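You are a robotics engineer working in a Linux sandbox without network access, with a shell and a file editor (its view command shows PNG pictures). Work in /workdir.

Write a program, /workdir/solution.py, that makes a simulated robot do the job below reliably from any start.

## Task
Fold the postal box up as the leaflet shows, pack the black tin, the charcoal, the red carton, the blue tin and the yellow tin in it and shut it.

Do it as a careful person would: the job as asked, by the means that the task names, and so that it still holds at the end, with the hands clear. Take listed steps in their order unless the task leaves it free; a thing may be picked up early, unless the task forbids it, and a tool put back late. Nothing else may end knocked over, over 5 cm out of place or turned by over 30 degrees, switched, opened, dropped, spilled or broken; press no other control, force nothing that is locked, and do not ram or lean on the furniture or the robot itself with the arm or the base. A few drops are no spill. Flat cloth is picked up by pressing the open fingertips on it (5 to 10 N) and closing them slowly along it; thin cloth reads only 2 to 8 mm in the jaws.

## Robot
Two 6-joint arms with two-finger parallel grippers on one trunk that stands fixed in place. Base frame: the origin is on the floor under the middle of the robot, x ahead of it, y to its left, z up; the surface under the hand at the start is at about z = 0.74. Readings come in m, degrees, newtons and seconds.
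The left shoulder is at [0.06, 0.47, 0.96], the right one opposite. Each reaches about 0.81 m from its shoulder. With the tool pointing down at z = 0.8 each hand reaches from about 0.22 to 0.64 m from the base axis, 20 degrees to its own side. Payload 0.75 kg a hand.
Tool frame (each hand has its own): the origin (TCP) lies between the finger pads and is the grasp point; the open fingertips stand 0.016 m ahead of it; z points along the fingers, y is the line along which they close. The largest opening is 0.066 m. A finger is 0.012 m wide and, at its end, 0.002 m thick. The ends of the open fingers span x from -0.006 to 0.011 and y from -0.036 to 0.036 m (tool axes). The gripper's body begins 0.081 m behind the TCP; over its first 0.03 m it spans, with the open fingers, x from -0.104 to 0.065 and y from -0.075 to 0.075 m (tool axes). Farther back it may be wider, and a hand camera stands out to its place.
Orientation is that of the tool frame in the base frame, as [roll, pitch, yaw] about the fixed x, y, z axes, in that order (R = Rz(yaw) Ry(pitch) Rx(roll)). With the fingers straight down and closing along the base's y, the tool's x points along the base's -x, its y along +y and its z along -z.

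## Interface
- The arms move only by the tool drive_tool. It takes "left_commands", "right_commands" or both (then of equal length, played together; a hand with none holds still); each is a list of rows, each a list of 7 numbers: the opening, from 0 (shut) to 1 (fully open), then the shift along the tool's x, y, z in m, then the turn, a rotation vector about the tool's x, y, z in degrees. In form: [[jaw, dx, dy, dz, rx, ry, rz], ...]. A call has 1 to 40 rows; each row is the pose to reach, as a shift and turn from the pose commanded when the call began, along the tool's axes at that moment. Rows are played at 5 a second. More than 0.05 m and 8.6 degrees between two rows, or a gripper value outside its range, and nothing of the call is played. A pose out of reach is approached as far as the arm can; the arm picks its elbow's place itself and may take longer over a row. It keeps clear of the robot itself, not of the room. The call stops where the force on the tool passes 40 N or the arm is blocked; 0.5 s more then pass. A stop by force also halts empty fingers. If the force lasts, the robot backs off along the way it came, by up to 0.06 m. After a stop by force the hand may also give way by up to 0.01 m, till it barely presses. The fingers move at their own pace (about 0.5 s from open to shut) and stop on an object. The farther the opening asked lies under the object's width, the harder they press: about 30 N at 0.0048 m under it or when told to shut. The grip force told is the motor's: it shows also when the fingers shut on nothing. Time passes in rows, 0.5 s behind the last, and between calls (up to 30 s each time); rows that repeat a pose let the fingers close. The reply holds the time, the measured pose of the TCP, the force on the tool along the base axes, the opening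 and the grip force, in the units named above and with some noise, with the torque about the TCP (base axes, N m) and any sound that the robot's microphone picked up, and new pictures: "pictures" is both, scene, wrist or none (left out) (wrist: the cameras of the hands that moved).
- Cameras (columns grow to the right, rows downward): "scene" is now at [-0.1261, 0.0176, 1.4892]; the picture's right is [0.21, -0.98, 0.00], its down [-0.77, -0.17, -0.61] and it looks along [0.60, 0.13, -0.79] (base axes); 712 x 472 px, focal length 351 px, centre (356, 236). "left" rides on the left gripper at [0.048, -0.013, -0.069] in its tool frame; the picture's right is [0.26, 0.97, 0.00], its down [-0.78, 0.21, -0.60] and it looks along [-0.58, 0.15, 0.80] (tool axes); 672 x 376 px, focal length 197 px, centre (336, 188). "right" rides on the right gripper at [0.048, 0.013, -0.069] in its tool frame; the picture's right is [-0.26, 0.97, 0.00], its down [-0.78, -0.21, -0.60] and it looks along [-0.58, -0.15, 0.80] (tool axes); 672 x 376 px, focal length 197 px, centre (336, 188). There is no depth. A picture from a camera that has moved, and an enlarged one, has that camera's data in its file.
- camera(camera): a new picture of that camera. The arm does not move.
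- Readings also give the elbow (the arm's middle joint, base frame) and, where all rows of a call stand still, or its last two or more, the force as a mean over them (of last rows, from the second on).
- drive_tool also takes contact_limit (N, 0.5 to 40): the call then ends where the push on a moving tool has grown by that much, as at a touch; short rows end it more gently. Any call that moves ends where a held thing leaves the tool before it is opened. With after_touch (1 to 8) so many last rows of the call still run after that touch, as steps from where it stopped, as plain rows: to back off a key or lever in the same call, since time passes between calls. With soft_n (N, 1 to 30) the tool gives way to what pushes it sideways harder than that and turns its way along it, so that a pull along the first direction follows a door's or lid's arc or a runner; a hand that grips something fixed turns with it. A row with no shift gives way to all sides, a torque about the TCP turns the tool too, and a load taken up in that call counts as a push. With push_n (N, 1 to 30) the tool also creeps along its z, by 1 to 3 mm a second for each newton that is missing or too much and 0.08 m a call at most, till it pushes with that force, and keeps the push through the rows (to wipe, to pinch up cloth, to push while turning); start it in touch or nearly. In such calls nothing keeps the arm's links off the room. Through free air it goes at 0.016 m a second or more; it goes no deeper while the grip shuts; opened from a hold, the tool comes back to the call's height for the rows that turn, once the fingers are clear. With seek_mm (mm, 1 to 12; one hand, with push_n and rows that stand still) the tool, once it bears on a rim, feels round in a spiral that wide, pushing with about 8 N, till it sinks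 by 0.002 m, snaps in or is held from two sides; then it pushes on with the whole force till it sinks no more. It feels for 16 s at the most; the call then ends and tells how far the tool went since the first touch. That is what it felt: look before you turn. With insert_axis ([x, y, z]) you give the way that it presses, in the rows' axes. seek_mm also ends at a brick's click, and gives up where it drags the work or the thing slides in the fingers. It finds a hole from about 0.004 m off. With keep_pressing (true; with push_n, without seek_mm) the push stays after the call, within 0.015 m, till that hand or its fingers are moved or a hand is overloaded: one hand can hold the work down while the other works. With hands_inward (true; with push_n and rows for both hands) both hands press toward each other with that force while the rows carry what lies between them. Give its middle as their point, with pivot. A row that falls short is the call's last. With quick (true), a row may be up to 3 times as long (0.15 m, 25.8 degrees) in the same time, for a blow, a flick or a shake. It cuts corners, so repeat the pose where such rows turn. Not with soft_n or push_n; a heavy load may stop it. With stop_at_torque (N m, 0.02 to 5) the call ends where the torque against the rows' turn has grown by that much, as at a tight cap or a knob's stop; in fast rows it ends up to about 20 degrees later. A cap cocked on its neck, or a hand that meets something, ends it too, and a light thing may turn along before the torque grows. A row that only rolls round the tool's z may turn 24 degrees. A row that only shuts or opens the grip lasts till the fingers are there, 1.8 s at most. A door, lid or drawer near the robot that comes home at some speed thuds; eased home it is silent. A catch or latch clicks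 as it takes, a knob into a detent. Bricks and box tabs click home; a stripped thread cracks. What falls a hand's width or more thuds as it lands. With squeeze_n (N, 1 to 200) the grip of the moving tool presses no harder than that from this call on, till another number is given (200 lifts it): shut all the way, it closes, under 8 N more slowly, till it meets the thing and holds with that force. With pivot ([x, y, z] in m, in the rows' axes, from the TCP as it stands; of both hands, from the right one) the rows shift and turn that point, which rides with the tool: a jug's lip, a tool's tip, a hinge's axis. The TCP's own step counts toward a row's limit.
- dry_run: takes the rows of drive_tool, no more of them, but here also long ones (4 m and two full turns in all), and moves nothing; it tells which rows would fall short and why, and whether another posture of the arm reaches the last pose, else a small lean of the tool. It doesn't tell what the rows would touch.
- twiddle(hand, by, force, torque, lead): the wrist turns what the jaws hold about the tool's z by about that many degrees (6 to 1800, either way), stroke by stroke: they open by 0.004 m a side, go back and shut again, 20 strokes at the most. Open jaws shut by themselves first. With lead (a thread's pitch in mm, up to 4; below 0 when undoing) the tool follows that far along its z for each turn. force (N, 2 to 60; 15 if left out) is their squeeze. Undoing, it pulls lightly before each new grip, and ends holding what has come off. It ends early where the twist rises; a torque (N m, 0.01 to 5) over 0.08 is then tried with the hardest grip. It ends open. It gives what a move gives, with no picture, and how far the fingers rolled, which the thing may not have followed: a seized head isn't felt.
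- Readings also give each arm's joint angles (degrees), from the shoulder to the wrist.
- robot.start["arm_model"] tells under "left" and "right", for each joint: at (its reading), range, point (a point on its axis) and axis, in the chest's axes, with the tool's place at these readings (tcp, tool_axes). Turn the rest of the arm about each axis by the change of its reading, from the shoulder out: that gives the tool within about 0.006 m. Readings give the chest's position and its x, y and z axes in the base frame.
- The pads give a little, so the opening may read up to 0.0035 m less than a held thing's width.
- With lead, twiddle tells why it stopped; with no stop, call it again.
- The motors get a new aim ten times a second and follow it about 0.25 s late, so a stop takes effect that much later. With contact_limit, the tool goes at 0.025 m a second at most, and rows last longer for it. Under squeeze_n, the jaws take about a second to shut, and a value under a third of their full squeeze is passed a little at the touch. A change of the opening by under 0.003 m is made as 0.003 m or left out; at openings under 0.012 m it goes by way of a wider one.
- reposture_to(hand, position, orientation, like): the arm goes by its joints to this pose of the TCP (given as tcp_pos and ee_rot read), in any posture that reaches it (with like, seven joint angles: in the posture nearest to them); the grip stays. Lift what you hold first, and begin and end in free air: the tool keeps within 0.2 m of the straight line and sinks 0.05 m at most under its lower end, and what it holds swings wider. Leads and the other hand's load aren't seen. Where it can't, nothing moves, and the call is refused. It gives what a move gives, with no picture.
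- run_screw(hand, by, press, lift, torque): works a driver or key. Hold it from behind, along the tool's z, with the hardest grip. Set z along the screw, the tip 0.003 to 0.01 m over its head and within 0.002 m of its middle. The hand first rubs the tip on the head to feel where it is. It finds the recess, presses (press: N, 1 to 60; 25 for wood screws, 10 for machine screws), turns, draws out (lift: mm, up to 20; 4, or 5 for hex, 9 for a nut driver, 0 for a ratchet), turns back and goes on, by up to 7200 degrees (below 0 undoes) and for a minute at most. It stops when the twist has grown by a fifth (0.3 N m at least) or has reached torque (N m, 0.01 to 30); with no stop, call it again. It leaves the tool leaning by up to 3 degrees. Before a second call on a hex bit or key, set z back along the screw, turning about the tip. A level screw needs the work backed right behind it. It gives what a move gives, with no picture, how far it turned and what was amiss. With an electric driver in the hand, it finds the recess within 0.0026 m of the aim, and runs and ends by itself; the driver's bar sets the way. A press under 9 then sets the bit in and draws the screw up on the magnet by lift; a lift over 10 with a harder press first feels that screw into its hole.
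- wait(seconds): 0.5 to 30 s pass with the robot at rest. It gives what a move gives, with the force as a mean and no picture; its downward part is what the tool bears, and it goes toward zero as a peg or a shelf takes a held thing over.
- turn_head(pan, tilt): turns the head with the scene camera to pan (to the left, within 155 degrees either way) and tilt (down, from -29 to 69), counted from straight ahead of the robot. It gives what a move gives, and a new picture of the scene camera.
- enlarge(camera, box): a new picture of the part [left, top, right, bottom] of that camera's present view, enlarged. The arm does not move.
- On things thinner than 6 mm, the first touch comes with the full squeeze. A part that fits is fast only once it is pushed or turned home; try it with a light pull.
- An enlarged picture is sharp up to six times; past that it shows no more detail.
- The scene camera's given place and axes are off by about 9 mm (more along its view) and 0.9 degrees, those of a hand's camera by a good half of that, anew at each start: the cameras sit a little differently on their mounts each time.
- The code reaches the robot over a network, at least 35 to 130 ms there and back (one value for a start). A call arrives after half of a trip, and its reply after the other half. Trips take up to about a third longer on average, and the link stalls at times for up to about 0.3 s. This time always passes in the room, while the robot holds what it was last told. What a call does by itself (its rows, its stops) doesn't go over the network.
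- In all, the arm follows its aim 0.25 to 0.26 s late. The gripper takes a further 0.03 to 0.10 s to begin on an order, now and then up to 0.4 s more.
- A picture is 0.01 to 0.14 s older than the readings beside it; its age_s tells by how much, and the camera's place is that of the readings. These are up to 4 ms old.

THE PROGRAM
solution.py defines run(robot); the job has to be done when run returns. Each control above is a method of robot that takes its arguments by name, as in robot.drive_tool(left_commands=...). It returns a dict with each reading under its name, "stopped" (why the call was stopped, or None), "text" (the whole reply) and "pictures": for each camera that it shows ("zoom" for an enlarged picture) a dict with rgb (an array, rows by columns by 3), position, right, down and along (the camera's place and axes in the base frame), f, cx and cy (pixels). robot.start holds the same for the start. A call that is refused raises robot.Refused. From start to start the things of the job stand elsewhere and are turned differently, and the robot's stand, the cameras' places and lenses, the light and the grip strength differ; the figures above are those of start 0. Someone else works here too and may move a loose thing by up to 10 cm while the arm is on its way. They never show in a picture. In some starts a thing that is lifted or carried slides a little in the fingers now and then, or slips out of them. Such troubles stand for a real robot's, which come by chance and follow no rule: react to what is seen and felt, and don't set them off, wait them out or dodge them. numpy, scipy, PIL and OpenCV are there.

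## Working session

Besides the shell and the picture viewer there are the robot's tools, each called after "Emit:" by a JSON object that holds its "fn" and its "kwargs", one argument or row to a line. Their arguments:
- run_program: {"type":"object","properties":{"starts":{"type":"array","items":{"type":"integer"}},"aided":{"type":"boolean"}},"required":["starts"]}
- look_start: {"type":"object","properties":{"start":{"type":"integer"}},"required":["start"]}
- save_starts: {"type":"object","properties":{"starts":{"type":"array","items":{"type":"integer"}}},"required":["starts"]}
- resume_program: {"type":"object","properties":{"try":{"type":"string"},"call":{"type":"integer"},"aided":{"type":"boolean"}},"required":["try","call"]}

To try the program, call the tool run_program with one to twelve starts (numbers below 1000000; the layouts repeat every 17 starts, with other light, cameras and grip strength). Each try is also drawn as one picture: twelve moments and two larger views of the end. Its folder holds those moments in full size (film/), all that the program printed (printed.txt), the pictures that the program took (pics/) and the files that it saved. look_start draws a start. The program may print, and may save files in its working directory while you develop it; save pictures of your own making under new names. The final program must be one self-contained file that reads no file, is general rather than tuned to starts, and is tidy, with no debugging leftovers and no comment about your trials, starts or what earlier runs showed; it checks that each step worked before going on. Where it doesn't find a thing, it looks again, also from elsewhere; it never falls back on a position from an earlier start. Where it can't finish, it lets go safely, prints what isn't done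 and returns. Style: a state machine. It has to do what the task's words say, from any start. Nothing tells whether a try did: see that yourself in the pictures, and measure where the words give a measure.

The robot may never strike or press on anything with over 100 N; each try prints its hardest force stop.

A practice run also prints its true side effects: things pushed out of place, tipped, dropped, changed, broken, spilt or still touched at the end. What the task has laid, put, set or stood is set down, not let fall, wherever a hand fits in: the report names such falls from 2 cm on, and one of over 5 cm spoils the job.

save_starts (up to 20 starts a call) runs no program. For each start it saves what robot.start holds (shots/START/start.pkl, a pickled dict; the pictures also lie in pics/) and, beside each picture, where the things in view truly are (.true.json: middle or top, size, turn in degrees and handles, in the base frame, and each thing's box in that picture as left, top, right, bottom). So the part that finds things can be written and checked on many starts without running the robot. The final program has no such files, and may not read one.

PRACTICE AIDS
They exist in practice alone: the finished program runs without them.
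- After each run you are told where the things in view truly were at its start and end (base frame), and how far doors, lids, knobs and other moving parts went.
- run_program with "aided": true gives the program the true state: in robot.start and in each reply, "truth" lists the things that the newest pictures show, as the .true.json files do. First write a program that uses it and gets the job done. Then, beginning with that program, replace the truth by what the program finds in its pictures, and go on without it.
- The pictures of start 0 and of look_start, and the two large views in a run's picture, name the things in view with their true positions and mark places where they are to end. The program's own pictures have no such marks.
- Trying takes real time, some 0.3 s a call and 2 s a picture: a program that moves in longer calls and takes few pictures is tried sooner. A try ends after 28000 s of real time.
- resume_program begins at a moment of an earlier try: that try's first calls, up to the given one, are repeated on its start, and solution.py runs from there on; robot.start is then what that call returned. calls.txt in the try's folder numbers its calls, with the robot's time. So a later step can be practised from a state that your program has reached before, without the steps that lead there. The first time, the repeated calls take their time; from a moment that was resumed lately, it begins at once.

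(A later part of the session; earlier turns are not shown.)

```bash
cd /workdir && sed -n 1130,1650p solution.py
```

```text
    """The arm's errors from pictures of the flat blank, as (joints, picture); loose lets the blank move too."""
    views = [View(picture, arm.grey) for _, picture in shots]
    n = len(arm.errors)

    def scene_for(x):
        return (box.but(dict(zip(('x', 'y', 'yaw'), x[n:]))),
                [view.seen_from(*arm.camera_pose(q, picture, x[:n])) for view, (q, picture) in zip(views, shots)])

    start = [*np.zeros(n), box['x'], box['y'], box['yaw']]
    spread = [*arm.ERROR_SPREAD, *np.array([0.02, 0.02, 1.0]) * (1 if loose else 1e-3)]
    x, _ = align(scene_for, start, spread, (45, 35, 28, 20, 14, 10, 7, 5, 3, 2, 2))
    box, views = scene_for(x)
    return x[:n], box, [view.agreement(box) for view in views]


def best_of(readings, enough=math.inf):
    """The best of some pairs of a fit and a thing. They are only taken till one fits well enough."""
    best = -math.inf, None
    for reading in readings:
        best = max(best, reading, key=itemgetter(0))
        if best[0] > enough:
            break
    return best


class Sight:
    """The head's camera, set right by the flat blank, and the tracking of the box with it."""

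    def __init__(self, rig):
        self.rig, self.pose, self.grey, self.whole = rig, (None, None), GREY, None

    def turn_to(self, pan, tilt):
        picture = self.rig.call('turn_head', pan=pan, tilt=tilt)['pictures']['scene']
        self.pose, self.grey = (None, None), table_colour(picture)
        self.whole = View(picture, self.grey)

    def wide(self):
        return View(self.rig.call('camera', camera='scene')['pictures']['scene'], self.grey, *self.pose)

    def close_up(self, points, margin):
        """An enlarged view that holds these points."""
        whole = self.whole if self.pose[0] is None else self.whole.seen_from(*self.pose)
        uv = whole.project(points)
        size = np.array(whole.rgb.shape[1::-1])
        half = size * min(0.5, ((np.ptp(uv, axis=0) / 2 + margin) / size).max())
        middle = np.clip((uv.min(axis=0) + uv.max(axis=0)) / 2, half, size - half)
        reply = self.rig.call('enlarge', camera='scene', box=[int(v) for v in (*(middle - half), *(middle + half))])
        return View(reply['pictures']['zoom'], self.grey, *self.pose)

    def view_of(self, *boxes):
        return self.close_up(np.vstack([box.place(name, PANELS[name].outline) for box in boxes for name in PANELS]), 14)

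    def read_box(self, likeness, box, loose):
        """Fit the box to a view; loose gives the range of each crease that may have turned, unless it is home."""
        view, lying = likeness.view, {'x': 0.02, 'y': 0.02, 'yaw': 5}
        loose = {name: limits for name, limits in loose.items() if box[name] < limits[1] + 10}
        square = TUCKED if box['inner'] > 80 else {}
        box, _ = fit_box([view], box.but(square), lying, (20, 14, 9, 6, 4, 3))
        if loose:
            box = best_angles(likeness, box, loose)
        folded = [name for name in PANELS if name in loose or abs(box[name]) > 3 and name not in square]
        return fit_box([view], box, {**lying, **dict.fromkeys(folded, 2)}, (5, 4, 3, 2, 2))[0]

    def best_reading(self, guesses, loose, head_start):
        """The box as it best explains a close view, from several guesses; and the share of its outline that fits."""
        least = {name: low for name, (low, _) in loose.items()}
        likeness = Likeness(self.view_of(*guesses, guesses[0].but(least)), guesses[0], head_start)
        found = max((self.read_box(likeness, guess, loose) for guess in guesses), key=likeness)
        return likeness.view.agreement(found), found

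    def survey(self, guesses, loose, head_start=0):
        """Find the box again, starting from how it may be: there, then all over the table, then from above."""
        fit, found = self.best_reading(guesses, loose, head_start)
        for look, enough in (self.wide, 0.55), (partial(self.view_from_above, guesses[0].centre), 0.38):
            with suppress(Setback):
                if fit < enough:
                    view = look()
                    moved = [find(view, guess, guess['yaw'] + np.arange(-60, 61, 4))[1] for guess in guesses]
                    fit, found = best_of([(fit, found), self.best_reading(moved, loose, head_start)])
        if fit < 0.35:
            raise Setback('lost sight of the box')
        self.rig.box = found
        return found

    def hand_view(self, arm):
        picture = self.rig.call('camera', camera=arm.hand)['pictures'][arm.hand]
        return View(picture, arm.grey, *arm.camera_pose(arm.joints, picture))

    def view_round(self, centre, span):
        return self.close_up(centre + span * np.array([X + Y, X - Y, -X + Y, -X - Y]), 0)

    def view_from_above(self, point):
        """What the left hand's camera sees of a place."""
        arm = self.rig.left
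        if not arm.errors.any():
            raise Setback('the left arm has not been measured yet')
        ways = [tip_way(point + 0.13 * Z - d * outward(arm.hand, point), tool_axes(-X, 0, pitch), OPEN)
                for d in (0, 0.05, 0.1) for pitch in (20, 35)]
        ways = [way for way in ways if self.rig.room(way.p + HAND_POINTS @ way.R.T).min() > 0.02]
        arm.jump(arm.first_that_fits(lambda way: [way], ways))
        arm.grip(OPEN)
        view = self.hand_view(arm)
        arm.park()
        return view

    def stand(self, view, good):
        """The good moved along the line of sight till it stands on what lies under it."""
        ray = good.centre - view.eye
        return good.at(view.eye + ray * (self.rig.level_under(good) + good.rise - view.eye[2]) / ray[2])

    def leanings(self, view, good):
        """How a long good that looks like this one may lean on the front wall, if it fell across it."""
        box, middle = self.rig.box, good(0, 0, good.height / 2)
        for roll, side, yaw in itertools.product((36, 42, 49, 57), (-1, 1), range(-45, 46, 15)):
            leaning = good.but({'roll': side * roll, 'yaw': box['yaw'] + yaw})
            leaning = self.stand(view, leaning.at(middle - leaning.R[:, 2] * good.height / 2))
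            if box['inner'] > 80 and not good.round and leaning.leans_on(box):
                yield leaning

    def read_good(self, view, good, span):
        """How well the good fits a view, and the good as it fits best; `span` is how far off it is likely to be."""
        view = view.looking_for(good.kind.colour)
        rest, readings = copy.copy(view), [fit_good(view, self.stand(view, good))]
        rest.mask, flat = view.mask.copy(), self.stand(view, good.but({'roll': 0}))
        for _ in range(3):
            if max(fit for fit, _ in readings) > 0.7:
                break
            score, patch = find(rest, flat, [flat['yaw']] if flat.round else flat['yaw'] + np.arange(-90, 90, 10), span)
            patch = self.stand(view, patch)
            postures = [*patch.postures(), *self.leanings(view, patch)]
            readings += [(0.6 * score, patch), *(fit_good(view, posture) for posture in postures)]
            cv2.fillConvexPoly(rest.mask, cv2.convexHull(view.project(patch.pieces()[0]).astype(np.int32)), 0)
        return best_of(readings)

    def find_good(self, good, view):
        """Look for a good in this view, then farther round where it was, then from above."""
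        def readings():
            yield self.read_good(view, good, 0.3)
            for span in (0.2, 0.35):
                yield self.read_good(self.view_round(good.centre, span), good, 0.4)
            for point in good.centre, self.rig.box.centre:
                with suppress(Setback):
                    yield self.read_good(self.view_from_above(point), good, 0.4)

        fit, found = best_of(readings(), 0.45)
        if fit < 0.25:
            raise Setback(f'the {good.name} is not to be seen')
        self.rig.goods[good.name] = found

    def find_goods(self):
        """The goods outside the box and on top come first. One that another covers stays where it was."""
        goods = sorted(self.rig.goods.values(), key=lambda good: (self.rig.box.holds(good), -good['z']))
        view = self.close_up(np.array([good.centre + 0.08 * d for good in goods for d in (X + Y, -X - Y)]), 0)
        for good in goods:
            if not self.rig.covers(good):
                self.find_good(good, view)

    def at_hand(self, good):
        """A good as the left hand's camera shows it at the fingers; None if it is not to be made out there."""
        colour = black_or_glaring if good.name == 'black tin' else good.kind.colour
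        view = self.hand_view(self.rig.left).looking_for(colour)
        fit, found = best_of(fit_good(view, posture.at(good(0, y))) for posture in good.postures()
                             for y in (0, 0.01, -0.01, 0.02, -0.02, 0.03, -0.03))
        return found if fit > 0.4 else None

    def map_table(self):
        """Find the goods, the ones of a rare colour first, and all else that stands round the flat blank."""
        rig, wide = self.rig, self.wide()
        middle = rig.goods.get('red carton') or best_of(
            find(wide.looking_for(GOODS[name].colour), Good({'name': name, **WORKSPACE, 'yaw': 180}),
                 range(90, 270, 10), 0.6) for name in ('charcoal', 'red carton'))[1]
        view = self.view_round(middle.centre, 0.22)
        for name in GOODS:
            self.find_good(Good({'name': name, 'x': middle['x'], 'y': middle['y'], 'z': BOARD, 'yaw': 180}), view)
        rig.table = Table(wide, rig.box, rig.goods.values())

    def set_by(self, view, seen, box):
        """Set the head's camera right by a blank whose true place is known."""
        view = fit_camera(self.whole, view, seen, box)
        self.pose = view.eye, view.R
        if np.linalg.norm(self.survey([box], {}).centre - box.centre) > 0.002:
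            raise Setback('the head\'s pictures do not agree')

    def find_blank(self):
        flat = Box({**WORKSPACE, 'yaw': 0})
        for pan, tilt in ((-8, 55), (-25, 50), (10, 50)):
            self.turn_to(pan, tilt)
            score, box = best_of(find(view, flat, range(0, 360, 4)) for view in self.whole.zoomed(flat.centre, 0.04, 3))
            if score > 0.45:
                view, box = fit_blank(self.view_of(box), box)
                with suppress(Setback):
                    return self.set_by(view, box, box)
        raise Setback('found no flat box')

    def calibration_ways(self, arm, box, count):
        """Varied poses from which the hand's camera looks at the blank."""
        picture = self.rig.call('camera', camera=arm.hand)['pictures'][arm.hand]
        gaze = arm.read()[1].T @ picture['along']
        dice, ways = np.random.default_rng(0), []
        span, aim = ((-0.15, 0.2), box(0, 0.03)) if arm.hand == 'right' else ((-0.36, 0.05), box(0, -0.08))
        for _ in range(20000):
            spot = box(*dice.uniform((-0.14, span[0], 0.06), (0.14, span[1], 0.13)))
            heading, side = (turn(Z, a) @ X for a in dice.uniform(0, 360, 2))
            way = tip_way(spot, turn(side, dice.uniform(0, 45)) @ tool_axes(heading), OPEN)
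            ray = way.R @ gaze
            if (ray[2] < -0.6 and np.linalg.norm(spot - ray * (spot[2] + 0.06 - TABLE) / ray[2] - aim) < 0.14
                    and self.rig.room(way.p + HAND_POINTS @ way.R.T).min() > 0.03
                    and arm.strain([way], np.eye(3)) < -4):
                ways.append(way)
                if len(ways) == count:
                    break
        return sorted(ways, key=lambda way: arm.joints_for(way, None, np.eye(3))[5])

    def calibrate(self, arm, count):
        """Learn from the flat blank how far an arm is from its readings. The right arm also sets the head's camera."""
        box, shots, first = self.rig.box, [], arm is self.rig.right
        for way in self.calibration_ways(arm, box, count):
            with suppress(Setback):
                arm.jump(way, flip=np.eye(3))
                self.rig.call('wait', seconds=0.5)
                picture = self.rig.call('camera', camera=arm.hand)['pictures'][arm.hand]
                shots.append((arm.joints, picture))
        arm.park()
        view = self.view_of(box)
        if len(shots) < 6 or np.linalg.norm(self.read_box(Likeness(view, box), box, {}).centre - box.centre) > 0.002:
            raise Setback('the box was moved while the arm was being measured')
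        arm.grey = card_colour([picture for _, picture in shots], box) / CARD_ON_TABLE
        errors, fitted, agreements = fit_arm(arm, shots, box, first)
        if np.median(agreements) < 0.6:
            raise Setback(f'the {arm.hand} hand\'s pictures do not agree')
        arm.errors = errors
        if first:
            self.set_by(view, box, fitted)


# ---------------------------------------------------------------- the sides
# A flat side offers no hold. One finger pins it beside its back ear while the other bows that ear up;
# the raised ear is a handle to bend the side up a little; then the side can be pinched and folded over.

EAR_LENGTH = 0.0546
PIN_FORCE = 22
THINNEST = 0.0008
LOWEST_LEAN, OVERFOLD = 143, 155
EAR_LIFT_PITCHES = 0, -8, -14, -20, -26
WRENCH_PITCHES = 0, 10, 20, 30
PINCH_POSES = [(lean, pitch) for lean in (25, 20) for pitch in (0, 10, 20, 30, 40)]


def land_on_card(arm, finger=0):
    tip = arm.land(finger)
    if tip[2] > TABLE + CARD + 0.01:
        raise Setback('something lies on the card')
    return tip


def confirm(rig, held, what):
    """End a fold once the hands are clear. It has failed if the card left the fingers on the way."""
    rig.trail = []
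    if not held:
        raise Setback(f'the {what} slipped from the fingers')


def ear_lift_way(box, s, pitch, lean, opening=OPEN, force=0, ask=None, pin=None):
    """The front finger on the side next to its back ear, the other one beyond that ear's end."""
    pin = box(s * 0.123, EAR_Y + EAR_LENGTH - 0.0615, CARD) if pin is None else pin
    return tip_way(pin, tool_axes(-box.y, lean, pitch), opening, 1, -force * Z, ask)


def ear_lift_ways(box, s, pitch):
    return [shifted(ear_lift_way(box, s, pitch, -5), 0.04 * Z), ear_lift_way(box, s, pitch, 5, force=PIN_FORCE),
            shifted(ear_lift_way(box, s, pitch, -49, 0.056, PIN_FORCE), -0.01 * box.y)]


def plan_lift(s, rig, box):
    return s, rig.right.first_that_fits(lambda a: ear_lift_ways(box, s, a), EAR_LIFT_PITCHES)


def lift_ear(rig, s, pitch):
    arm, box = rig.right, rig.box
    top, *rest = ear_lift_ways(box, s, pitch)
    arm.jump(top, rest, camera=box.x)
    arm.move(top, shifted(ear_lift_way(box, s, pitch, -4), 0.008 * Z), step=0.015)
    pin = land_on_card(arm, 1)
    level = math.degrees(math.asin((CARD - 0.0004) / OPEN))

    def way(lean, opening=OPEN, force=PIN_FORCE, ask=None):
        return ear_lift_way(box, s, pitch, lean, opening, force, ask, pin)

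    arm.move(way(-3, force=8), way(-1, force=14), way(1, force=20), way(level), way(level))
    arm.move(*[way(level, w, ask=0.03) for w in (0.064, 0.063, 0.062, 0.062, 0.062, 0.062)], squeeze_n=9)
    gap = arm.opening + 0.0015 - EAR_LENGTH
    if not 0.003 < gap < 0.012:
        raise Setback('the finger missed the end of the ear')

    def raised(angle, opening=None, force=PIN_FORCE, ask=0.03):
        along, up = gap + EAR_LENGTH * cos(angle), EAR_LENGTH * sin(angle)
        return way(level - 1 - math.degrees(math.atan2(up, along)), opening or math.hypot(along, up), force, ask)

    arm.move(*[raised(a) for a in steps(0, 24, 3)])
    arm.move(*[raised(a) for a in steps(24, 58, 4)], *[raised(58)] * 22)
    held = arm.opening > 0.045
    arm.move(raised(58, force=10), *[shifted(raised(58, w, 0, OPEN), 0.004 * Z) for w in (0.062, OPEN, OPEN)])
    arm.move(*[shifted(raised(a, OPEN, 0, OPEN), h * Z) for a, h in
               ((45, 0.004), (30, 0.005), (20, 0.008), (12, 0.014), (6, 0.025), (0, 0.06))], squeeze_n=200)
    confirm(rig, held, 'ear')


def wrench_way(box, s, pitch, angle, ask=0.01):
    """The raised back ear held by its two edges, and turned with the side about the side's crease."""
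    ear, inward = box['ear', s, BACK], -s * box.x
    height = max(0.0075, CARD / 2 + 0.033 * sin(ear) - 0.010)
    grip = np.array([s * 0.1198, EAR_Y + 0.033 * cos(ear) - 0.008 * np.tan(np.radians(pitch)), height])
    hinge = box(s * HALF_X, grip[1], CARD / 2)
    fold = turn(np.cross(Z, inward), angle)
    return tip_way(hinge + fold @ (box(*grip) - hinge), tool_axes(inward, -angle, s * pitch), 0.043, ask=ask)


def wrench_ways(box, s, pitch):
    return [shifted(wrench_way(box, s, pitch, box['side', s], OPEN), 0.06 * Z),
            wrench_way(box, s, pitch, box['side', s]), wrench_way(box, s, pitch, 58)]


def take_ear(arm, box, s, pitch, then):
    top, low, _ = wrench_ways(box, s, pitch)
    arm.jump(top, [low, *then])
    arm.move(top, low._replace(opening=OPEN), step=0.02)
    arm.grip(low.opening, 6)
    if not 0.036 < arm.opening < 0.046:
        raise Setback('the fingers missed the ear')


def leave_ear(arm):
    arm.grip(0.054)
    arm.shift(-0.07 * arm.way.R[:, 2])


def plan_wrench(s, rig, box):
    return s, rig.right.first_that_fits(lambda a: wrench_ways(box, s, a), WRENCH_PITCHES)


def wrench_side(rig, s, pitch):
    arm, box = rig.right, rig.box
    ways = [wrench_way(box, s, pitch, a) for a in steps(box['side', s], 60, 4)]
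    take_ear(arm, box, s, pitch, ways[-2:-1])
    arm.move(*ways, *ways[-1:] * 30)
    held = arm.opening > 0.036
    arm.move(*[wrench_way(box, s, pitch, a) for a in steps(60, 33, 6)])
    leave_ear(arm)
    confirm(rig, held, 'ear')


def wall_way(box, s, angle, pitch, y=0.03, height=0.016, opening=0.0, force=0):
    """The side between the fingers while it stands at this angle."""
    inward = -s * box.x
    fold = turn(np.cross(Z, inward), angle - 90)
    return tip_way(box(s * HALF_X, y, CARD / 2) + fold @ Z * height, fold @ tool_axes(inward, 0, s * pitch), opening,
                   force=-force * Z)


def pinch_ways(box, s, lean, pitch):
    """The outer finger goes in under the leaning side; then the jaws close while they rise with its rim."""
    inward, start = -s * box.x, box['side', s]
    R = tool_axes(inward, lean, s * pitch)
    down = unit(R[:, 2] - box.y * (R[:, 2] @ box.y))

    def rim(angle):
        return box(s * (HALF_X + WALL * cos(angle) + CARD / 2 * sin(angle)), 0.03, CARD / 2 + WALL * sin(angle))

    def way(angle, depth, slack):
        gap = reach * np.tan(np.radians(max(0, 90 - lean - angle))) + CARD
        return tip_way(rim(angle) + down * depth - inward * slack / 2, R, gap + slack, -1,
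                       ask=gap + slack - CARD * (slack < 0.003))

    reach = min(0.031, (rim(start)[2] - TABLE - 0.004) / cos(lean))
    return ([way(start, d, slack) for d, slack in ((-0.03, 0.022), (0, 0.018), (reach, 0.014), (reach, 0.014),
                                                   (reach, 0.014), (reach, 0.008), (reach, 0.004))]
            + [way(a, reach, 0) for a in (start, *steps(start, 90 - lean, 2.5))])


def overfold_way(box, s, angle, pitch, height=0.016):
    """A raised back ear stands on the back wall like a foot till the side leans far enough to flatten it."""
    foot = EAR_LENGTH * sin(max(0, box['ear', s, BACK])) * np.interp(angle, (90, 126, 144), (0, 0.6, 0))
    return shifted(wall_way(box, s, angle, pitch, height=height, force=np.interp(angle, (126, 144), (0, 4))), foot * Z)


def press_way(box, s, angle, pitch, ask=0.0):
    """The side pinched near its rim. Where the hand can lean no farther, the outer fingertip presses the side on."""
    spot = box.but({('side', s): angle}).on(('side', s), s * (HALF_X + 0.031), 0.03, -CARD / 2)
    gap = np.interp(angle, (LOWEST_LEAN, 152), (CARD, 0.009))
    return tip_way(spot, wall_way(box, s, min(angle, LOWEST_LEAN), pitch).R, gap, -1,
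                   -np.interp(angle, (135, OVERFOLD), (0, 16)) * Z, gap if angle > LOWEST_LEAN else ask)


def fold_side_ways(box, s, far, lean, pitch):
    return (pinch_ways(box, s, min(lean, 90 - box['side', s]), pitch)
            + [overfold_way(box, s, a, pitch) for a in (90, far)])


def plan_side(s, rig, box):
    """A side that lies low can only be pinched near its rim, which is enough to raise it for a second, deep pinch."""
    far = LOWEST_LEAN if box['side', s] > 42 else 98

    def ways(pose):
        return fold_side_ways(box, s, far, *pose) + [press_way(box, s, OVERFOLD, pose[1])] * (far == LOWEST_LEAN)

    return s, far, *rig.right.first_that_fits(ways, PINCH_POSES)


def fold_side(rig, s, far, lean, pitch):
    arm, box = rig.right, rig.box
    ways = fold_side_ways(box, s, far, lean, pitch)
    arm.jump(ways[0], ways[1:], camera=box.y)
    arm.move(*ways[:7], step=0.015)
    arm.move(*ways[7:-2])
    pinch(arm, 'side')
    start = max(90 - lean, box['side', s])
    height = max(0.016, (arm.tip()[2] - TABLE - CARD / 2) / sin(start))
    arm.move(*[overfold_way(box, s, a, pitch, height) for a in steps(start, far, 2.5)])
    rig.call('wait', seconds=2 if far == LOWEST_LEAN else 7)
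    held = arm.opening > THINNEST
    arm.move(*[wall_way(box, s, a, pitch, height=height) for a in steps(far, max(0.56 * far, start), 6)])
    if held and far == LOWEST_LEAN:
        press_side(arm, box, s, pitch)
    arm.grip(0.024)
    arm.shift(0.03 * Z - 0.04 * arm.way.R[:, 2])
    confirm(rig, held, 'side')


def press_side(arm, box, s, pitch):
    """Card keeps three fifths of a fold. A side that leans out holds its ears too high for the front wall's top."""
    arm.grip(0.02)
    arm.move(*[wall_way(box, s, 80, pitch, height=0.031, opening=0.02)] * 3)
    pinch(arm, 'side')
    arm.move(*[press_way(box, s, a, pitch) for a in (*steps(80, 135, 5), *steps(135, OVERFOLD, 1.25))])
    arm.rig.call('wait', seconds=7)
    arm.move(*[press_way(box, s, a, pitch) for a in (*steps(OVERFOLD, 135, 3), *steps(135, 91, 6))])


def hold_way(box, s, y, pitch, opening=0.0, rise=0.0, force=0):
    """A standing side between the fingers."""
    way = wall_way(box, s, 90, pitch, y, 0.024, opening, force)
    return shifted(way, -rise * way.R[:, 2])


def pinch(arm, what):
    arm.grip(0, 4)
    if arm.opening < THINNEST:
        raise Setback(f'the fingers missed the {what}')


def take_side(arm, box, s, y, pitch, then=(), beside=None):
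    top, low = (hold_way(box, s, y, pitch, 0.03, rise) for rise in (0.065, 0))
    arm.jump(top, flip=arm.best_flip([top, low, *then], beside=beside))
    arm.move(top, low, low, low, step=0.02)
    pinch(arm, 'side')


def leave_side(arm):
    arm.move(arm.way._replace(wrench=NO_WRENCH))
    arm.grip(0.024)
    arm.shift(-0.07 * arm.way.R[:, 2])


# ----------------------------------------------------------------- the ears
# The left hand holds the blank down while the right one pinches an ear and twists it in.
# An ear that stays short of square jams the wall that rises under it; a front ear beyond square stops the inner wall.

EAR_PITCHES = 0, 7, 14
EAR_TWIST = {FRONT: 147, BACK: 154}


def anchor_ways(box, x, heading, lean):
    """The shut fingers on the flat inner wall; they lean along the box, turned toward its far side by the heading."""
    spot = box(x, -0.164, CARD)
    R = tool_axes(turn(Z, heading) @ box.y, lean)
    return [tip_way(spot + 0.07 * Z, R, 0), tip_way(spot + 0.009 * Z, R, 0), tip_way(spot, R, 0, force=-12 * Z)]


def anchor(arm, ways, flip):
    top, low, down = ways
    arm.jump(top, [low, down], flip=flip)
    arm.move(top, top, low, step=0.02)
    land_on_card(arm)
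    arm.press(down.wrench[:3])


def lift_anchor(arm):
    arm.move(arm.way._replace(wrench=NO_WRENCH))
    arm.shift(0.08 * Z)


def ear_way(box, s, t, angle, pitch, opening=0.0, rise=0.0):
    """An ear between the fingers while it is turned in by this angle.

    The side is kept leaning out a little, or else a front ear's corner would catch in the floor's slot.
    """
    upright = turn(np.cross(Z, -s * box.x), -5)
    twist = turn(upright @ Z, s * t * angle) @ upright
    R = twist @ tool_axes(-s * box.x, 0, -s * t * pitch)
    spot = box(s * HALF_X, t * EAR_Y, CARD / 2) + twist @ (t * 0.035 * box.y + 0.028 * Z)
    return tip_way(spot - rise * R[:, 2], R, opening)


def ear_ways(box, s, t, pitch):
    start = box['ear', s, t]
    return ([ear_way(box, s, t, start, pitch, 0.03, rise) for rise in (0.05, 0)]
            + [ear_way(box, s, t, a, pitch) for a in steps(start, EAR_TWIST[t], 36)])


def plan_ear(s, t, rig, box):
    """The left hand's waypoints and flip, the right hand's pitch, and where the left arm will be."""
    pitches = [pitch for pitch in EAR_PITCHES if rig.right.can(ear_ways(box, s, t, pitch))]
    if not pitches:
        raise Setback('an ear is out of reach')
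    places = (-s * 0.072,) if t == FRONT else (0.03, -0.03)
    for x, heading, lean, flip in itertools.product(places, (-15, 0, 25), (35, 28, 42), FLIPS):
        ways = anchor_ways(box, x, heading, lean)
        if rig.left.strain(ways, flip) <= 0:
            beside = rig.left.body_along(ways[2:], flip)
            for pitch in pitches:
                if rig.right.can(ear_ways(box, s, t, pitch), beside):
```

```bash
cd /workdir && sed -n 1650,2150p solution.py
```

```text
                if rig.right.can(ear_ways(box, s, t, pitch), beside):
                    return s, t, ways, flip, pitch, beside
    raise Setback('no room for both hands at an ear')


def fold_ear(rig, s, t, ways, flip, pitch, beside):
    arm, box = rig.right, rig.box
    anchor(rig.left, ways, flip)
    top, low, *rest = ear_ways(box, s, t, pitch)
    arm.jump(top, flip=arm.best_flip([top, low, *rest], beside=beside))
    arm.move(top, low, low, low, step=0.02)
    pinch(arm, 'ear')
    arm.move(*[ear_way(box, s, t, a, pitch) for a in steps(box['ear', s, t], EAR_TWIST[t], 6)])
    rig.call('wait', seconds=7)
    held = arm.opening > THINNEST
    arm.move(*[ear_way(box, s, t, a, pitch) for a in steps(EAR_TWIST[t], 0.6 * EAR_TWIST[t], 6)])
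    arm.grip(0.02)
    arm.shift(0.06 * Z)
    lift_anchor(rig.left)
    confirm(rig, held, 'ear')


# ----------------------------------------------------------- the front wall
# The right hand lifts the box by a side so that a finger of the left hand gets under the front strip and sweeps it
# up and over. Then the left hand pushes the strip down inside the box, straddles the wall and squeezes the tabs home.

# The angles of the strip's three creases, and the force that it takes to hold them.
SWEEP = [(16, 3, 3, 2), (35, 6, 5, 3), (50, 8, 6, 4), (65, 10, 7, 5), (80, 11, 8, 6), (90, 15, 9, 8), (90, 30, 10, 8),
         (90, 48, 11, 9), (90, 66, 12, 10), (90, 84, 13, 11)]
SPRING_BACK = [(88, 72, 10, 8), (78, 64, 6, 5), (66, 56, 3, 2), (52, 48, 0, 0), (40, 40, 0, 0)]
TUCK = [(66, 56, 3, 2), (78, 66, 6, 5), (88, 80, 10, 8), (90, 90, 13, 11), (90, 92, 24, 12), (90, 90, 38, 9),
        (90, 86, 54, 6), (90, 80, 70, 4), (90, 74, 88, 2), (90, 70, 104, 0)]
DOUBLE_WALL, ROLL_UP, ROLL_DOWN = 0.0096, 6.5, -8
HOLDS = [(NEAR, 0.025, 20), (NEAR, 0.04, 20), (NEAR, 0.03, 30), (NEAR, 0.02, 38)]


def on_strip(box, x, along, front, top, inner, force):
    """A spot on the outside of the inner wall, and the push there."""
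    strip = box.but({'front': front, 'top': top, 'inner': inner})
    return strip.on('inner', x, INNER_Y - along, -CARD / 2), force * strip.frame('inner')[0][:, 2]


def keep_off_plate(*boxes):
    """The robot's plate overhangs the table; card that is raised under it gets caught."""
    for box in boxes:
        x, _, z = np.vstack(box.pieces()).T
        if ((x < PLATE_EDGE - 0.004) & (z > TABLE + 0.05)).any():
            raise Setback('the card is too near the robot')


def hoisted(box, share=1.0):
    return box.but({'z': TABLE + 0.06 * share, 'roll': -6.5 * share})


def sweep_ways(box, x, heading):
    """The lower fingertip goes in under the strip, along SWEEP, and back out."""
    R, ways = tool_axes(turn(Z, heading) @ box.y, 47), []
    for stage in SWEEP + SPRING_BACK:
        spot, push = on_strip(box, x, 0.025, *stage)
        ways.append(tip_way(spot, R, OPEN, -1, push))
    first = ways[0]._replace(wrench=NO_WRENCH)
    return [shifted(first, -0.065 * box.y + 0.04 * Z), shifted(first, -0.045 * box.y + 0.004 * Z), first, *ways,
            shifted(ways[-1], 0.05 * Z - 0.03 * box.y)]


def righting_ways(box, x, pitch):
    """The fingers go round a strip that is hooked over already, and the outer one pushes the front wall up."""
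    R = tool_axes(box.y, 30, pitch)

    def at(angle, opening, force):
        strip = box.but({'front': angle})
        spot = strip.on('front', x, -HALF_Y - 0.036, -CARD / 2)
        return tip_way(spot, R, opening, -1, force * strip.frame('front')[0][:, 2])

    start = shifted(at(box['front'], OPEN, 0), -0.012 * R[:, 1])
    return [shifted(start, -0.06 * R[:, 2]), start, at(70, OPEN, 3), at(90, OPEN, 7), at(90, 0.045, 7)]


def tuck_ways(box, x, pitch):
    """The front fingertip pushes the strip over and down; the other finger closes in on the wall from outside."""
    start, _ = on_strip(box, x, 0.033, box['front'], box['top'], box['inner'], 0)
    ways = [tip_way(start - 0.022 * box.y + h * Z, tool_axes(box.y, 10, pitch), OPEN, 1) for h in (0.05, 0)]
    hooked = box['top'] + box['inner'] > 85
    for stage in TUCK:
        spot, push = on_strip(box, x, 0.033, *stage)
        lean = np.interp(stage[2], (38, 88), (10, -2))
        gap = (spot - box(0, -HALF_Y - CARD / 2)) @ box.y / cos(lean)
        opening = gap if hooked else min(OPEN, gap + np.interp(stage[2], (10, 13, 24, 38), (0.03, 0.02, 0.006, 0)))
        pinching = np.interp(stage[2], (22, 60), (0, 1))
        ways.append(tip_way(spot, tool_axes(box.y, lean, pitch), opening, 1, push - pinching * (push @ box.y) * box.y,
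                            opening - 0.003 * pinching))
    if hooked:
        ways[:5] = righting_ways(box, x, pitch)
    return ways + [rolled(ways[-1], box, ROLL_DOWN, 8)]


def rolled(way, box, angle, force=0, ask=0.0):
    """The fingers rolled about the wall that they hold; over 0 this lifts the inner one."""
    return tip_way(way.p + way.R @ TIP, turn(box.x, angle) @ way.R, 0, force=-force * Z, ask=ask)


def plan_pair(rig, box, ways_for, options, holds, places):
    """The left hand's waypoints and flip, and how the right one holds the box at each of these places meanwhile."""
    left, right = rig.left, rig.right

    def held(hold):
        return [hold_way(box, *hold, force=12), hold_way(box, *hold, rise=0.065), *[hold_way(b, *hold) for b in places]]

    holds = [hold for hold in holds if right.can(held(hold), NOBODY)]
    for option in options if holds else ():
        ways = ways_for(box, *option)
        for flip in FLIPS:
            if left.strain(ways[::2], flip, NOBODY) <= 0:
                beside = left.body_along(ways[::2], flip)
                for hold in holds:
                    if right.can(held(hold), beside):
                        return ways, flip, hold, beside
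    raise Setback('the front wall is out of reach')


def plan_sweep(rig, box):
    keep_off_plate(hoisted(box))
    return plan_pair(rig, box, sweep_ways, itertools.product((0.065, 0.045), (22, 10, 34)), HOLDS, [hoisted(box)])


def plan_tuck(rig, box):
    return plan_pair(rig, box, tuck_ways, itertools.product((0.015, -0.015, 0.035), (10, 20, 30, 38)),
                     [*HOLDS, (FAR, 0.03, 15)], [])


def sweep_front(rig, ways, flip, hold, beside):
    left, right, box = rig.left, rig.right, rig.box
    entry, sweep, back = ways[:3], ways[3:3 + len(SWEEP)], ways[3 + len(SWEEP):]
    left.jump(entry[0], flip=flip)
    take_side(right, box, *hold, beside=beside)
    right.move(*[hold_way(hoisted(box, k), *hold) for k in steps(0, 1, 0.2)])
    left.move(*entry, entry[-1], step=0.015)
    right.move(*[hold_way(hoisted(box, k), *hold, force=12 * (1 - k)) for k in steps(1, 0, 0.125)])
    left.move(*sweep, step=0.006)
    rig.call('wait', seconds=5)
    left.move(*back, step=0.012)
    leave_side(right)


def squeeze_wall(arm, box):
    """Close on the double wall. Rolling one way lifts the tabs over the floor, rolling back sinks them.

    The sloping inner wall drives the fingers up, so they go down again before each new grip.
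    """
    R, level, sinkings = arm.way.R, (arm.way.p + arm.way.R @ TIP)[2], 0
    for again in range(10):
        rise, roll = arm.tip()[2] - level, ROLL_UP if sinkings else 0
        if again or rise > 0.007:
            way = tip_way(arm.tip() - max(0, rise - 0.002) * Z, R, 0)
            arm.grip(arm.opening + 0.005)
            arm.move(*[rolled(way, box, roll, ask=arm.way.opening)] * 2, step=0.004, twist=3)
        arm.grip(0, 4)
        way = tip_way(arm.tip(), R, 0)
        if arm.opening > DOUBLE_WALL + 0.0012:
            arm.move(*[rolled(way, box, a) for a in (*steps(roll, ROLL_UP, 1.5), *[ROLL_UP] * 12)])
        if arm.opening < DOUBLE_WALL - 0.003:
            break
        if arm.opening <= DOUBLE_WALL + 0.0012:
            arm.move(*[rolled(way, box, a, 8) for a in (*steps(ROLL_UP, ROLL_DOWN, 1.5), *[ROLL_DOWN] * 6)])
            arm.move(arm.way._replace(wrench=NO_WRENCH))
            sinkings += 1
            if arm.rig.clicks or sinkings == 3:
                return
    raise Setback('the tabs did not go into their slots')


def tuck_front(rig, ways, flip, hold, beside):
    left, right, box = rig.left, rig.right, rig.box
    take_side(right, box, *hold, beside=beside)
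    right.move(hold_way(box, *hold, force=6), hold_way(box, *hold, force=12))
    left.jump(ways[0], flip=flip)
    left.move(*ways[:2], step=0.015)
    left.move(*ways[2:6], step=0.005)
    left.move(*ways[6:9], step=0.003)
    left.move(*ways[9:-1], step=0.003)
    squeeze_wall(left, box)
    left.grip(0.022)
    left.shift(0.08 * Z)
    leave_side(right)


def seat_ways(box, heading, force):
    """The flat back of the lower finger on top of the wall."""
    R = tool_axes(turn(Z, heading) @ box.y, 52)
    return [tip_way(box(0.015, -0.062, 0.0504 + rise), R, OPEN, -1, push * unit(0.25 * box.y - Z))
            for rise, push in ((0.04, 0), (0.004, 0), (0, force / 3), (0, force / 1.5), (0, force))]


def plan_seat(rig, box):
    """Tabs that have not clicked yet need the harder push."""
    force = 20 if rig.clicks else 27
    return rig.left.first_that_fits(list, [seat_ways(box, heading, force) for heading in (10, 20, 0)]),


def seat_front(rig, ways):
    arm = rig.left
    arm.jump(ways[0], ways)
    arm.move(*ways, *ways[-1:] * 12, step=0.015)
    arm.move(*ways[::-1], step=0.015)


# ------------------------------------------------------------------ the lid
# The left hand holds the tray by its front wall while the right one raises the lid and twists its wings and flap in.

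GRASPS = [(x, pitch, lean) for lean in (0, 5) for x in (0.0, 0.04) for pitch in (10, 20, 30)]
FLAP_GRIPS = (0, 20), (0, 30), (0.03, 15), (0, 10), (-0.04, 20)
TIPPING = 15

# The angles of the back wall's crease and the lid's, and the force that it takes to hold them.
RAISE = [(11, 6, 0), (22, 8, 2), (34, 8, 2), (48, 8, 2), (62, 8, 2), (76, 8, 2), (90, 14, 2), (90, 32, 2),
         (78, 22, 1), (62, 15, 0), (42, 8, 0)]


def grasp_way(box, x, pitch, lean, opening=0.0, rise=0.0, force=0):
    """The double front wall between the fingers."""
    R = box.R @ tool_axes(Y, lean, pitch)
    return tip_way(box(x, -HALF_Y + 0.0033, 0.014 + rise), R, opening, force=-force * Z)


def grasp_ways(box, grasp):
    return [grasp_way(box, *grasp, 0.032, 0.06), grasp_way(box, *grasp, 0.032), grasp_way(box, *grasp, force=14)]


def take_front(arm, box, grasp, flip):
    top, low, _ = grasp_ways(box, grasp)
    arm.jump(top, flip=flip)
    arm.move(top, low, low, low, step=0.02)
    arm.grip(0, 4)
    if not DOUBLE_WALL - 0.004 < arm.opening < DOUBLE_WALL + 0.004:
        raise Setback('the fingers missed the front wall')


def leave_front(arm):
    arm.move(arm.way._replace(wrench=NO_WRENCH))
    arm.grip(0.028)
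    arm.shift(0.07 * Z)


def plan_lid(rig, box, ways_for, options, places=()):
    """The right hand's waypoints and flip, and the left hand's grasp and flip, also for these places of the box."""
    left, right = rig.left, rig.right
    for grasp, left_flip in itertools.product(GRASPS, FLIPS):
        held = grasp_ways(box, grasp) + [grasp_way(b, *grasp) for b in places]
        if left.strain(held, left_flip, NOBODY) <= 0:
            beside = left.body_along(held[2:], left_flip)
            for option in options:
                ways = ways_for(box, *option)
                for flip in FLIPS:
                    if right.strain(ways, flip, beside) <= 0:
                        return ways, flip, grasp, left_flip
            break
    raise Setback('the lid is out of reach')


def tipped(box, angle):
    """The box tipped up on the lower edge of its front wall."""
    edge = HALF_Y + CARD / 2
    x, y, z = box(0, edge * (cos(angle) - 1), edge * sin(angle))
    return box.but({'x': x, 'y': y, 'z': z, 'roll': angle})


def raise_ways(box, x, heading):
    """The lower fingertip goes in under the flap, swings the back wall upright, and comes back out."""
    R, ways = tool_axes(turn(Z, heading) @ -box.y, 55), []
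    for back, lid, force in RAISE:
        lifted = box.but({'back': back, 'lid': lid})
        ways.append(tip_way(lifted.on('flap', x, FLAP_Y + 0.01, -CARD / 2), R, OPEN, -1,
                            force * lifted.frame('flap')[0][:, 2]))
    return [shifted(ways[0], 0.1 * box.y + 0.02 * Z), shifted(ways[0], 0.085 * box.y), *ways,
            shifted(ways[-1], 0.04 * box.y + 0.02 * Z)]


def plan_raise(rig, box):
    keep_off_plate(box.but({'back': 25, 'lid': 8}))
    options = list(itertools.product((-0.04, 0), (0, -20, 20, -40)))
    return plan_lid(rig, box, raise_ways, options, [tipped(box, TIPPING)])


def raise_lid(rig, ways, flip, grasp, left_flip):
    left, right, box = rig.left, rig.right, rig.box
    take_front(left, box, grasp, left_flip)
    right.jump(ways[0], flip=flip)
    left.move(*[grasp_way(tipped(box, a), *grasp) for a in steps(0, TIPPING, 3)])
    right.move(*ways[:3], ways[2], step=0.015)
    left.move(*[grasp_way(tipped(box, a), *grasp, force=14 * (1 - a / TIPPING)) for a in steps(TIPPING, 0, 2)])
    right.move(*ways[3:10], step=0.015)
    rig.call('wait', seconds=5)
    right.move(*ways[10:], step=0.02)
    leave_front(left)


def twist_way(box, name, spot, inward, angle, opening=0.0, rise=0.0):
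    """A wing or the flap between the fingers. On the flat blank, their tips are at the spot and they point inward."""
    R, p = box.but({name: angle}).frame(name)
    return tip_way(p + R @ (spot - rise * inward), R @ np.column_stack([np.cross(Z, inward), Z, inward]), opening)


def twist_ways(box, name, spot, inward, far, back):
    """Take hold, lean the lid to this angle of the back wall, fold far, let it spring back, and let go."""
    start, rest, leaning = box[name], 0.62 * far, box.but({'back': back})

    def way(box, angle, *more):
        return twist_way(box, name, spot, inward, angle, *more)

    there = [way(box.but({'back': a}), start) for a in np.linspace(box['back'], back, 4)[1:]]
    home = [way(box.but({'back': a}), rest) for a in np.linspace(back, box['back'], 4)[1:]]
    return [way(box, start, 0.034, 0.055), way(box, start, 0.034), *there,
            *[way(leaning, a) for a in np.linspace(start, far, 13)[1:]],
            *[way(leaning, a) for a in np.linspace(far, rest, 5)[1:]], *home, way(box, rest, 0.024, 0.05)]


def wing_ways(box, s, pitch, back):
    return twist_ways(box, ('wing', s), np.array([s * (LID_X + 0.026), 0.249, 0]),
                      np.array([-s * sin(pitch), -cos(pitch), 0]), 158, back)


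def flap_ways(box, x, pitch, back):
    return twist_ways(box, 'flap', np.array([x, FLAP_Y + 0.013, 0]), np.array([-sin(pitch), -cos(pitch), 0]), 118, back)


def plan_wing(s, rig, box):
    return plan_lid(rig, box, wing_ways, [(s, pitch, back) for pitch in (30, 22, 15) for back in (box['back'], 66)])


def plan_flap(rig, box):
    return plan_lid(rig, box, flap_ways, [(*grip, box['back'] + more) for more in (0, -12, 12) for grip in FLAP_GRIPS])


def twist(rig, ways, flip, grasp, left_flip):
    left, right = rig.left, rig.right
    take_front(left, rig.box, grasp, left_flip)
    left.move(grasp_way(rig.box, *grasp, force=7), grasp_way(rig.box, *grasp, force=14))
    right.jump(ways[0], flip=flip)
    right.move(ways[0], *ways[1:2] * 3, step=0.02)
    pinch(right, 'lid')
    right.move(*ways[2:11], step=0.015)
    right.move(*ways[11:17], step=0.015)
    rig.call('wait', seconds=7)
    held = right.opening > THINNEST
    right.move(*ways[17:-1], step=0.015)
    right.grip(0.024)
    right.move(ways[-1])
    leave_front(left)
    confirm(rig, held, 'lid')


# ------------------------------------------------------------------- packing
# The left hand grips each good across its width and sets it down in its place, where the wings and the flap pass it.

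CARRY_LEVEL = TABLE + 0.066
RELEASE = 0.006
WALLS = [name for name in PANELS if name != 'floor']
SLOT_SHIFTS = [(x, y) for x in (0, -0.002, 0.002, -0.004, 0.004, -0.007, 0.007) for y in (0, -0.004)]
SPARE_SLOTS = [(x, y, CARD) for x in np.arange(-0.06, 0.061, 0.012) for y in np.arange(-0.04, 0.033, 0.012)]
LEANS = 0, -6, -12, -17, 8
ROUND_GRIPS = (0, 0), (8, 0), (14, 0), (19, 0)
LONG_GRIPS = ((0, 0), (10, 0), (20, 0), (26, 0.006), (30, 0.01), (10, 0.015), (30, 0.018), (35, 0.01), (25, 0.024),
              (35, 0.02))

# How the hand stands at a good: pitched along it, off its middle, leaning across it, and open wider by the gap.
Grip = namedtuple('Grip', 'good flip pitch offset lean gap')


@cache
def hand_wires(opening):
    """Points close together on the edges of the fingers and of the hand, in the tool's frame."""
    h = np.arange(0, 0.09, 0.003)
    fingers = [TIP + np.column_stack([a * (0.006 + 0.3 * h), b * (opening / 2 + thick), -h])
               for a in (-1, 1) for b in (-1, 1) for thick in (0.09 * h, np.minimum(0.002 + 0.47 * h, 0.037))]
    return np.vstack(fingers + [np.linspace(p, (0, 0, -0.085), 24) for p in HAND_BODY[:len(HAND_CORNERS) + 2]])


def grip_ways(grip):
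    """The open fingers over a good and round it. A good held off its middle may swing down, so it goes higher."""
    good = grip.good
    opening = min(OPEN, good.width + grip.gap)
    height = 0.003 + 0.006 * sin(grip.pitch) + 0.4 * opening * abs(sin(grip.lean))
    low = tip_way(good(0, -grip.offset, height), tool_axes(good.x, grip.lean, grip.pitch), opening)
    low = low._replace(picking=True)
    return [shifted(low, (max(0.02, CARRY_LEVEL - good['z']) + 1.4 * grip.offset + good.rise) * Z), low]


def hand_fits(grip, goods, box=None):
    """Whether there is room for the hand in this grip between these goods and the box's walls."""
    low = grip_ways(grip)[1]
    points = low.p + hand_wires(low.opening) @ (low.R @ grip.flip).T
    return (all(good.distance(points).min() > 0.0015 for good in goods)
            and (box is None or box.distance(points, WALLS).min() > 0.0015))


def clear_of_walls(box, good):
    """Whether a good lies in the box so that the wings and the flap can pass it."""
    x, y, _ = box.local(good.pieces()[0]).T
    return np.abs(x).max() < 0.086 and -0.068 < y.min() and y.max() < 0.078


def carried(good, box, goal):
    """A good as it lies once the box, with what is in it, has been moved to the goal."""
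    if not box.holds(good):
        return good
    return good.at(goal(*box.local(good.centre))).but({'yaw': good['yaw'] + goal['yaw'] - box['yaw']})


def grips_that_fit(arm, good, goods, box):
    yaws = (180, 200, 160, 220, 135, 250, 110) if good.round else 90 + (good['yaw'] - 90) % 180 + np.array([0, 180])
    for lean, (pitch, offset), flip in itertools.product(LEANS, ROUND_GRIPS if good.round else LONG_GRIPS, FLIPS):
        grips = (Grip(good.facing(yaw), flip, pitch, offset, lean, gap)
                 for gap in (0.02, 0.012, 0.006) if gap * abs(lean) < 0.21 for yaw in yaws)
        yield from itertools.islice((grip for grip in grips if arm.strain(grip_ways(grip)[::-1], flip) <= 0
                                     and hand_fits(grip, goods, box)), 1)


def ways_to_take(rig, good, others):
    """The grips that pick a good up. At need the box has to move off, or the fingers wedge other goods aside."""
    walls = rig.box if rig.box.holds(good) else None
    tops = [other.at(other.centre - 0.014 * Z) for other in others]
    for goods, box in (others, rig.box), (others, walls), (tops, walls):
        if takes := list(grips_that_fit(rig.left, good, goods, box)):
            return takes
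    return []


def spots_for(box, good, inside, points):
    """The good set down at those of these points of the box where it has room, each with what speaks against it."""
    for point, heading in itertools.product(points, (0, 15, 30, -15, -30) if good.round else (0,)):
        spot = good.at(box(*point)).but({'yaw': box['yaw'] + heading, 'roll': 0})
        rim = spot.place(spot.name, spot.rim()[0] + 0.005 * Z)
        if clear_of_walls(box, spot) and all(other.distance(rim).min() > 0.002 for other in inside):
            yield np.abs(np.subtract(point, (*good.kind.slot, CARD))) @ (1, 1, 5) / 0.003 + abs(heading) / 15, spot


def ways_to_pack(rig, good):
    """Pairs of grips that take a good and set it down, the plainest first.

    If its own place in the box is blocked, it goes elsewhere on the floor or on top of another good.
    """
    box, others = rig.box, [other for other in rig.goods.values() if other is not good]
    inside, takes, pairs = [other for other in others if box.holds(other)], ways_to_take(rig, good, others), []
    own = [(*np.add(good.kind.slot, shift), CARD) for shift in SLOT_SHIFTS]
    tops = [box.local(other(0, 0, other.height)) for other in inside if other['z'] < TABLE + 2 * CARD]
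    for points in own, SPARE_SLOTS + tops:
        changes = sorted(((cost + abs(lean) / 10, spot, lean) for cost, spot in spots_for(box, good, inside, points)
                          for lean in (0, -3, -5, 3)), key=itemgetter(0))
        for take in takes:
            awkward = take.offset / 0.003 + take.pitch / 15 + abs(take.lean) / 6 + (0.02 - take.gap) / 0.005
            puts = ((awkward + cost, take, take._replace(good=spot, lean=take.lean + lean, gap=RELEASE))
                    for cost, spot, lean in changes)
            pairs += itertools.islice((pair for pair in puts if hand_fits(pair[2], inside, box)), 4)
        if pairs:
            break
    return [pair[1:] for pair in sorted(pairs, key=itemgetter(0))]


def plan_good(pairs, rig, box):
    for pair in pairs:
        take, put = (grip._replace(good=carried(grip.good, rig.box, box)) for grip in pair)
        (above, low), (over, down) = grip_ways(take), grip_ways(put)
        if (all(rig.left.strain(ways, take.flip) <= 0 for ways in ([down], [low], [above, *between(above, over, 6)]))
                and hand_fits(take, [], box)):
            return take, put
    raise Setback('a place in the box is out of reach')


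def reach_for(arm, take):
    above = grip_ways(take)[0]
    higher = shifted(above, 0.025 * Z)
    arm.jump(higher if arm.strain([higher], take.flip) <= 0 else above, flip=take.flip)
    arm.move(arm.way._replace(opening=above.opening), above, above, above, step=0.02)


def lies_ready(take, seen):
    """Whether a good, as the hand's camera shows it, lies so that the open fingers will pass round it."""
    across, along, _ = np.abs(take.good.local(seen.centre))
    turned = 0 if seen.round else abs(sin(seen['yaw'] - take.good['yaw']))
    return seen.fallen == take.good.fallen and across < 0.001 + 0.3 * take.gap and along < 0.006 and turned < 0.15


def grip_good(arm, take):
    good, low = take.good, grip_ways(take)[1]
    arm.lower(shifted(low, (good.height - 0.011) * Z))
    arm.lower(low)
    arm.grip(0, 5)
    if not 0.014 < arm.opening < good.width + 0.008:
        raise Setback(f'the fingers missed the {good.name}')


def carry_good(arm, take, put):
    above, over = (grip_ways(grip)[0]._replace(opening=0) for grip in (take, put))
    with holding(arm):
        arm.move(above, *[shifted(over, take.good.rise * Z)] * 3, step=0.02, carrying=True)


def lower_good(arm, take, put):
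    """Lower a good till it rests on something; tells how far short of its place that is.

    A good that was picked up leaning is held lightly, so that it swivels level as its low end lands.
```

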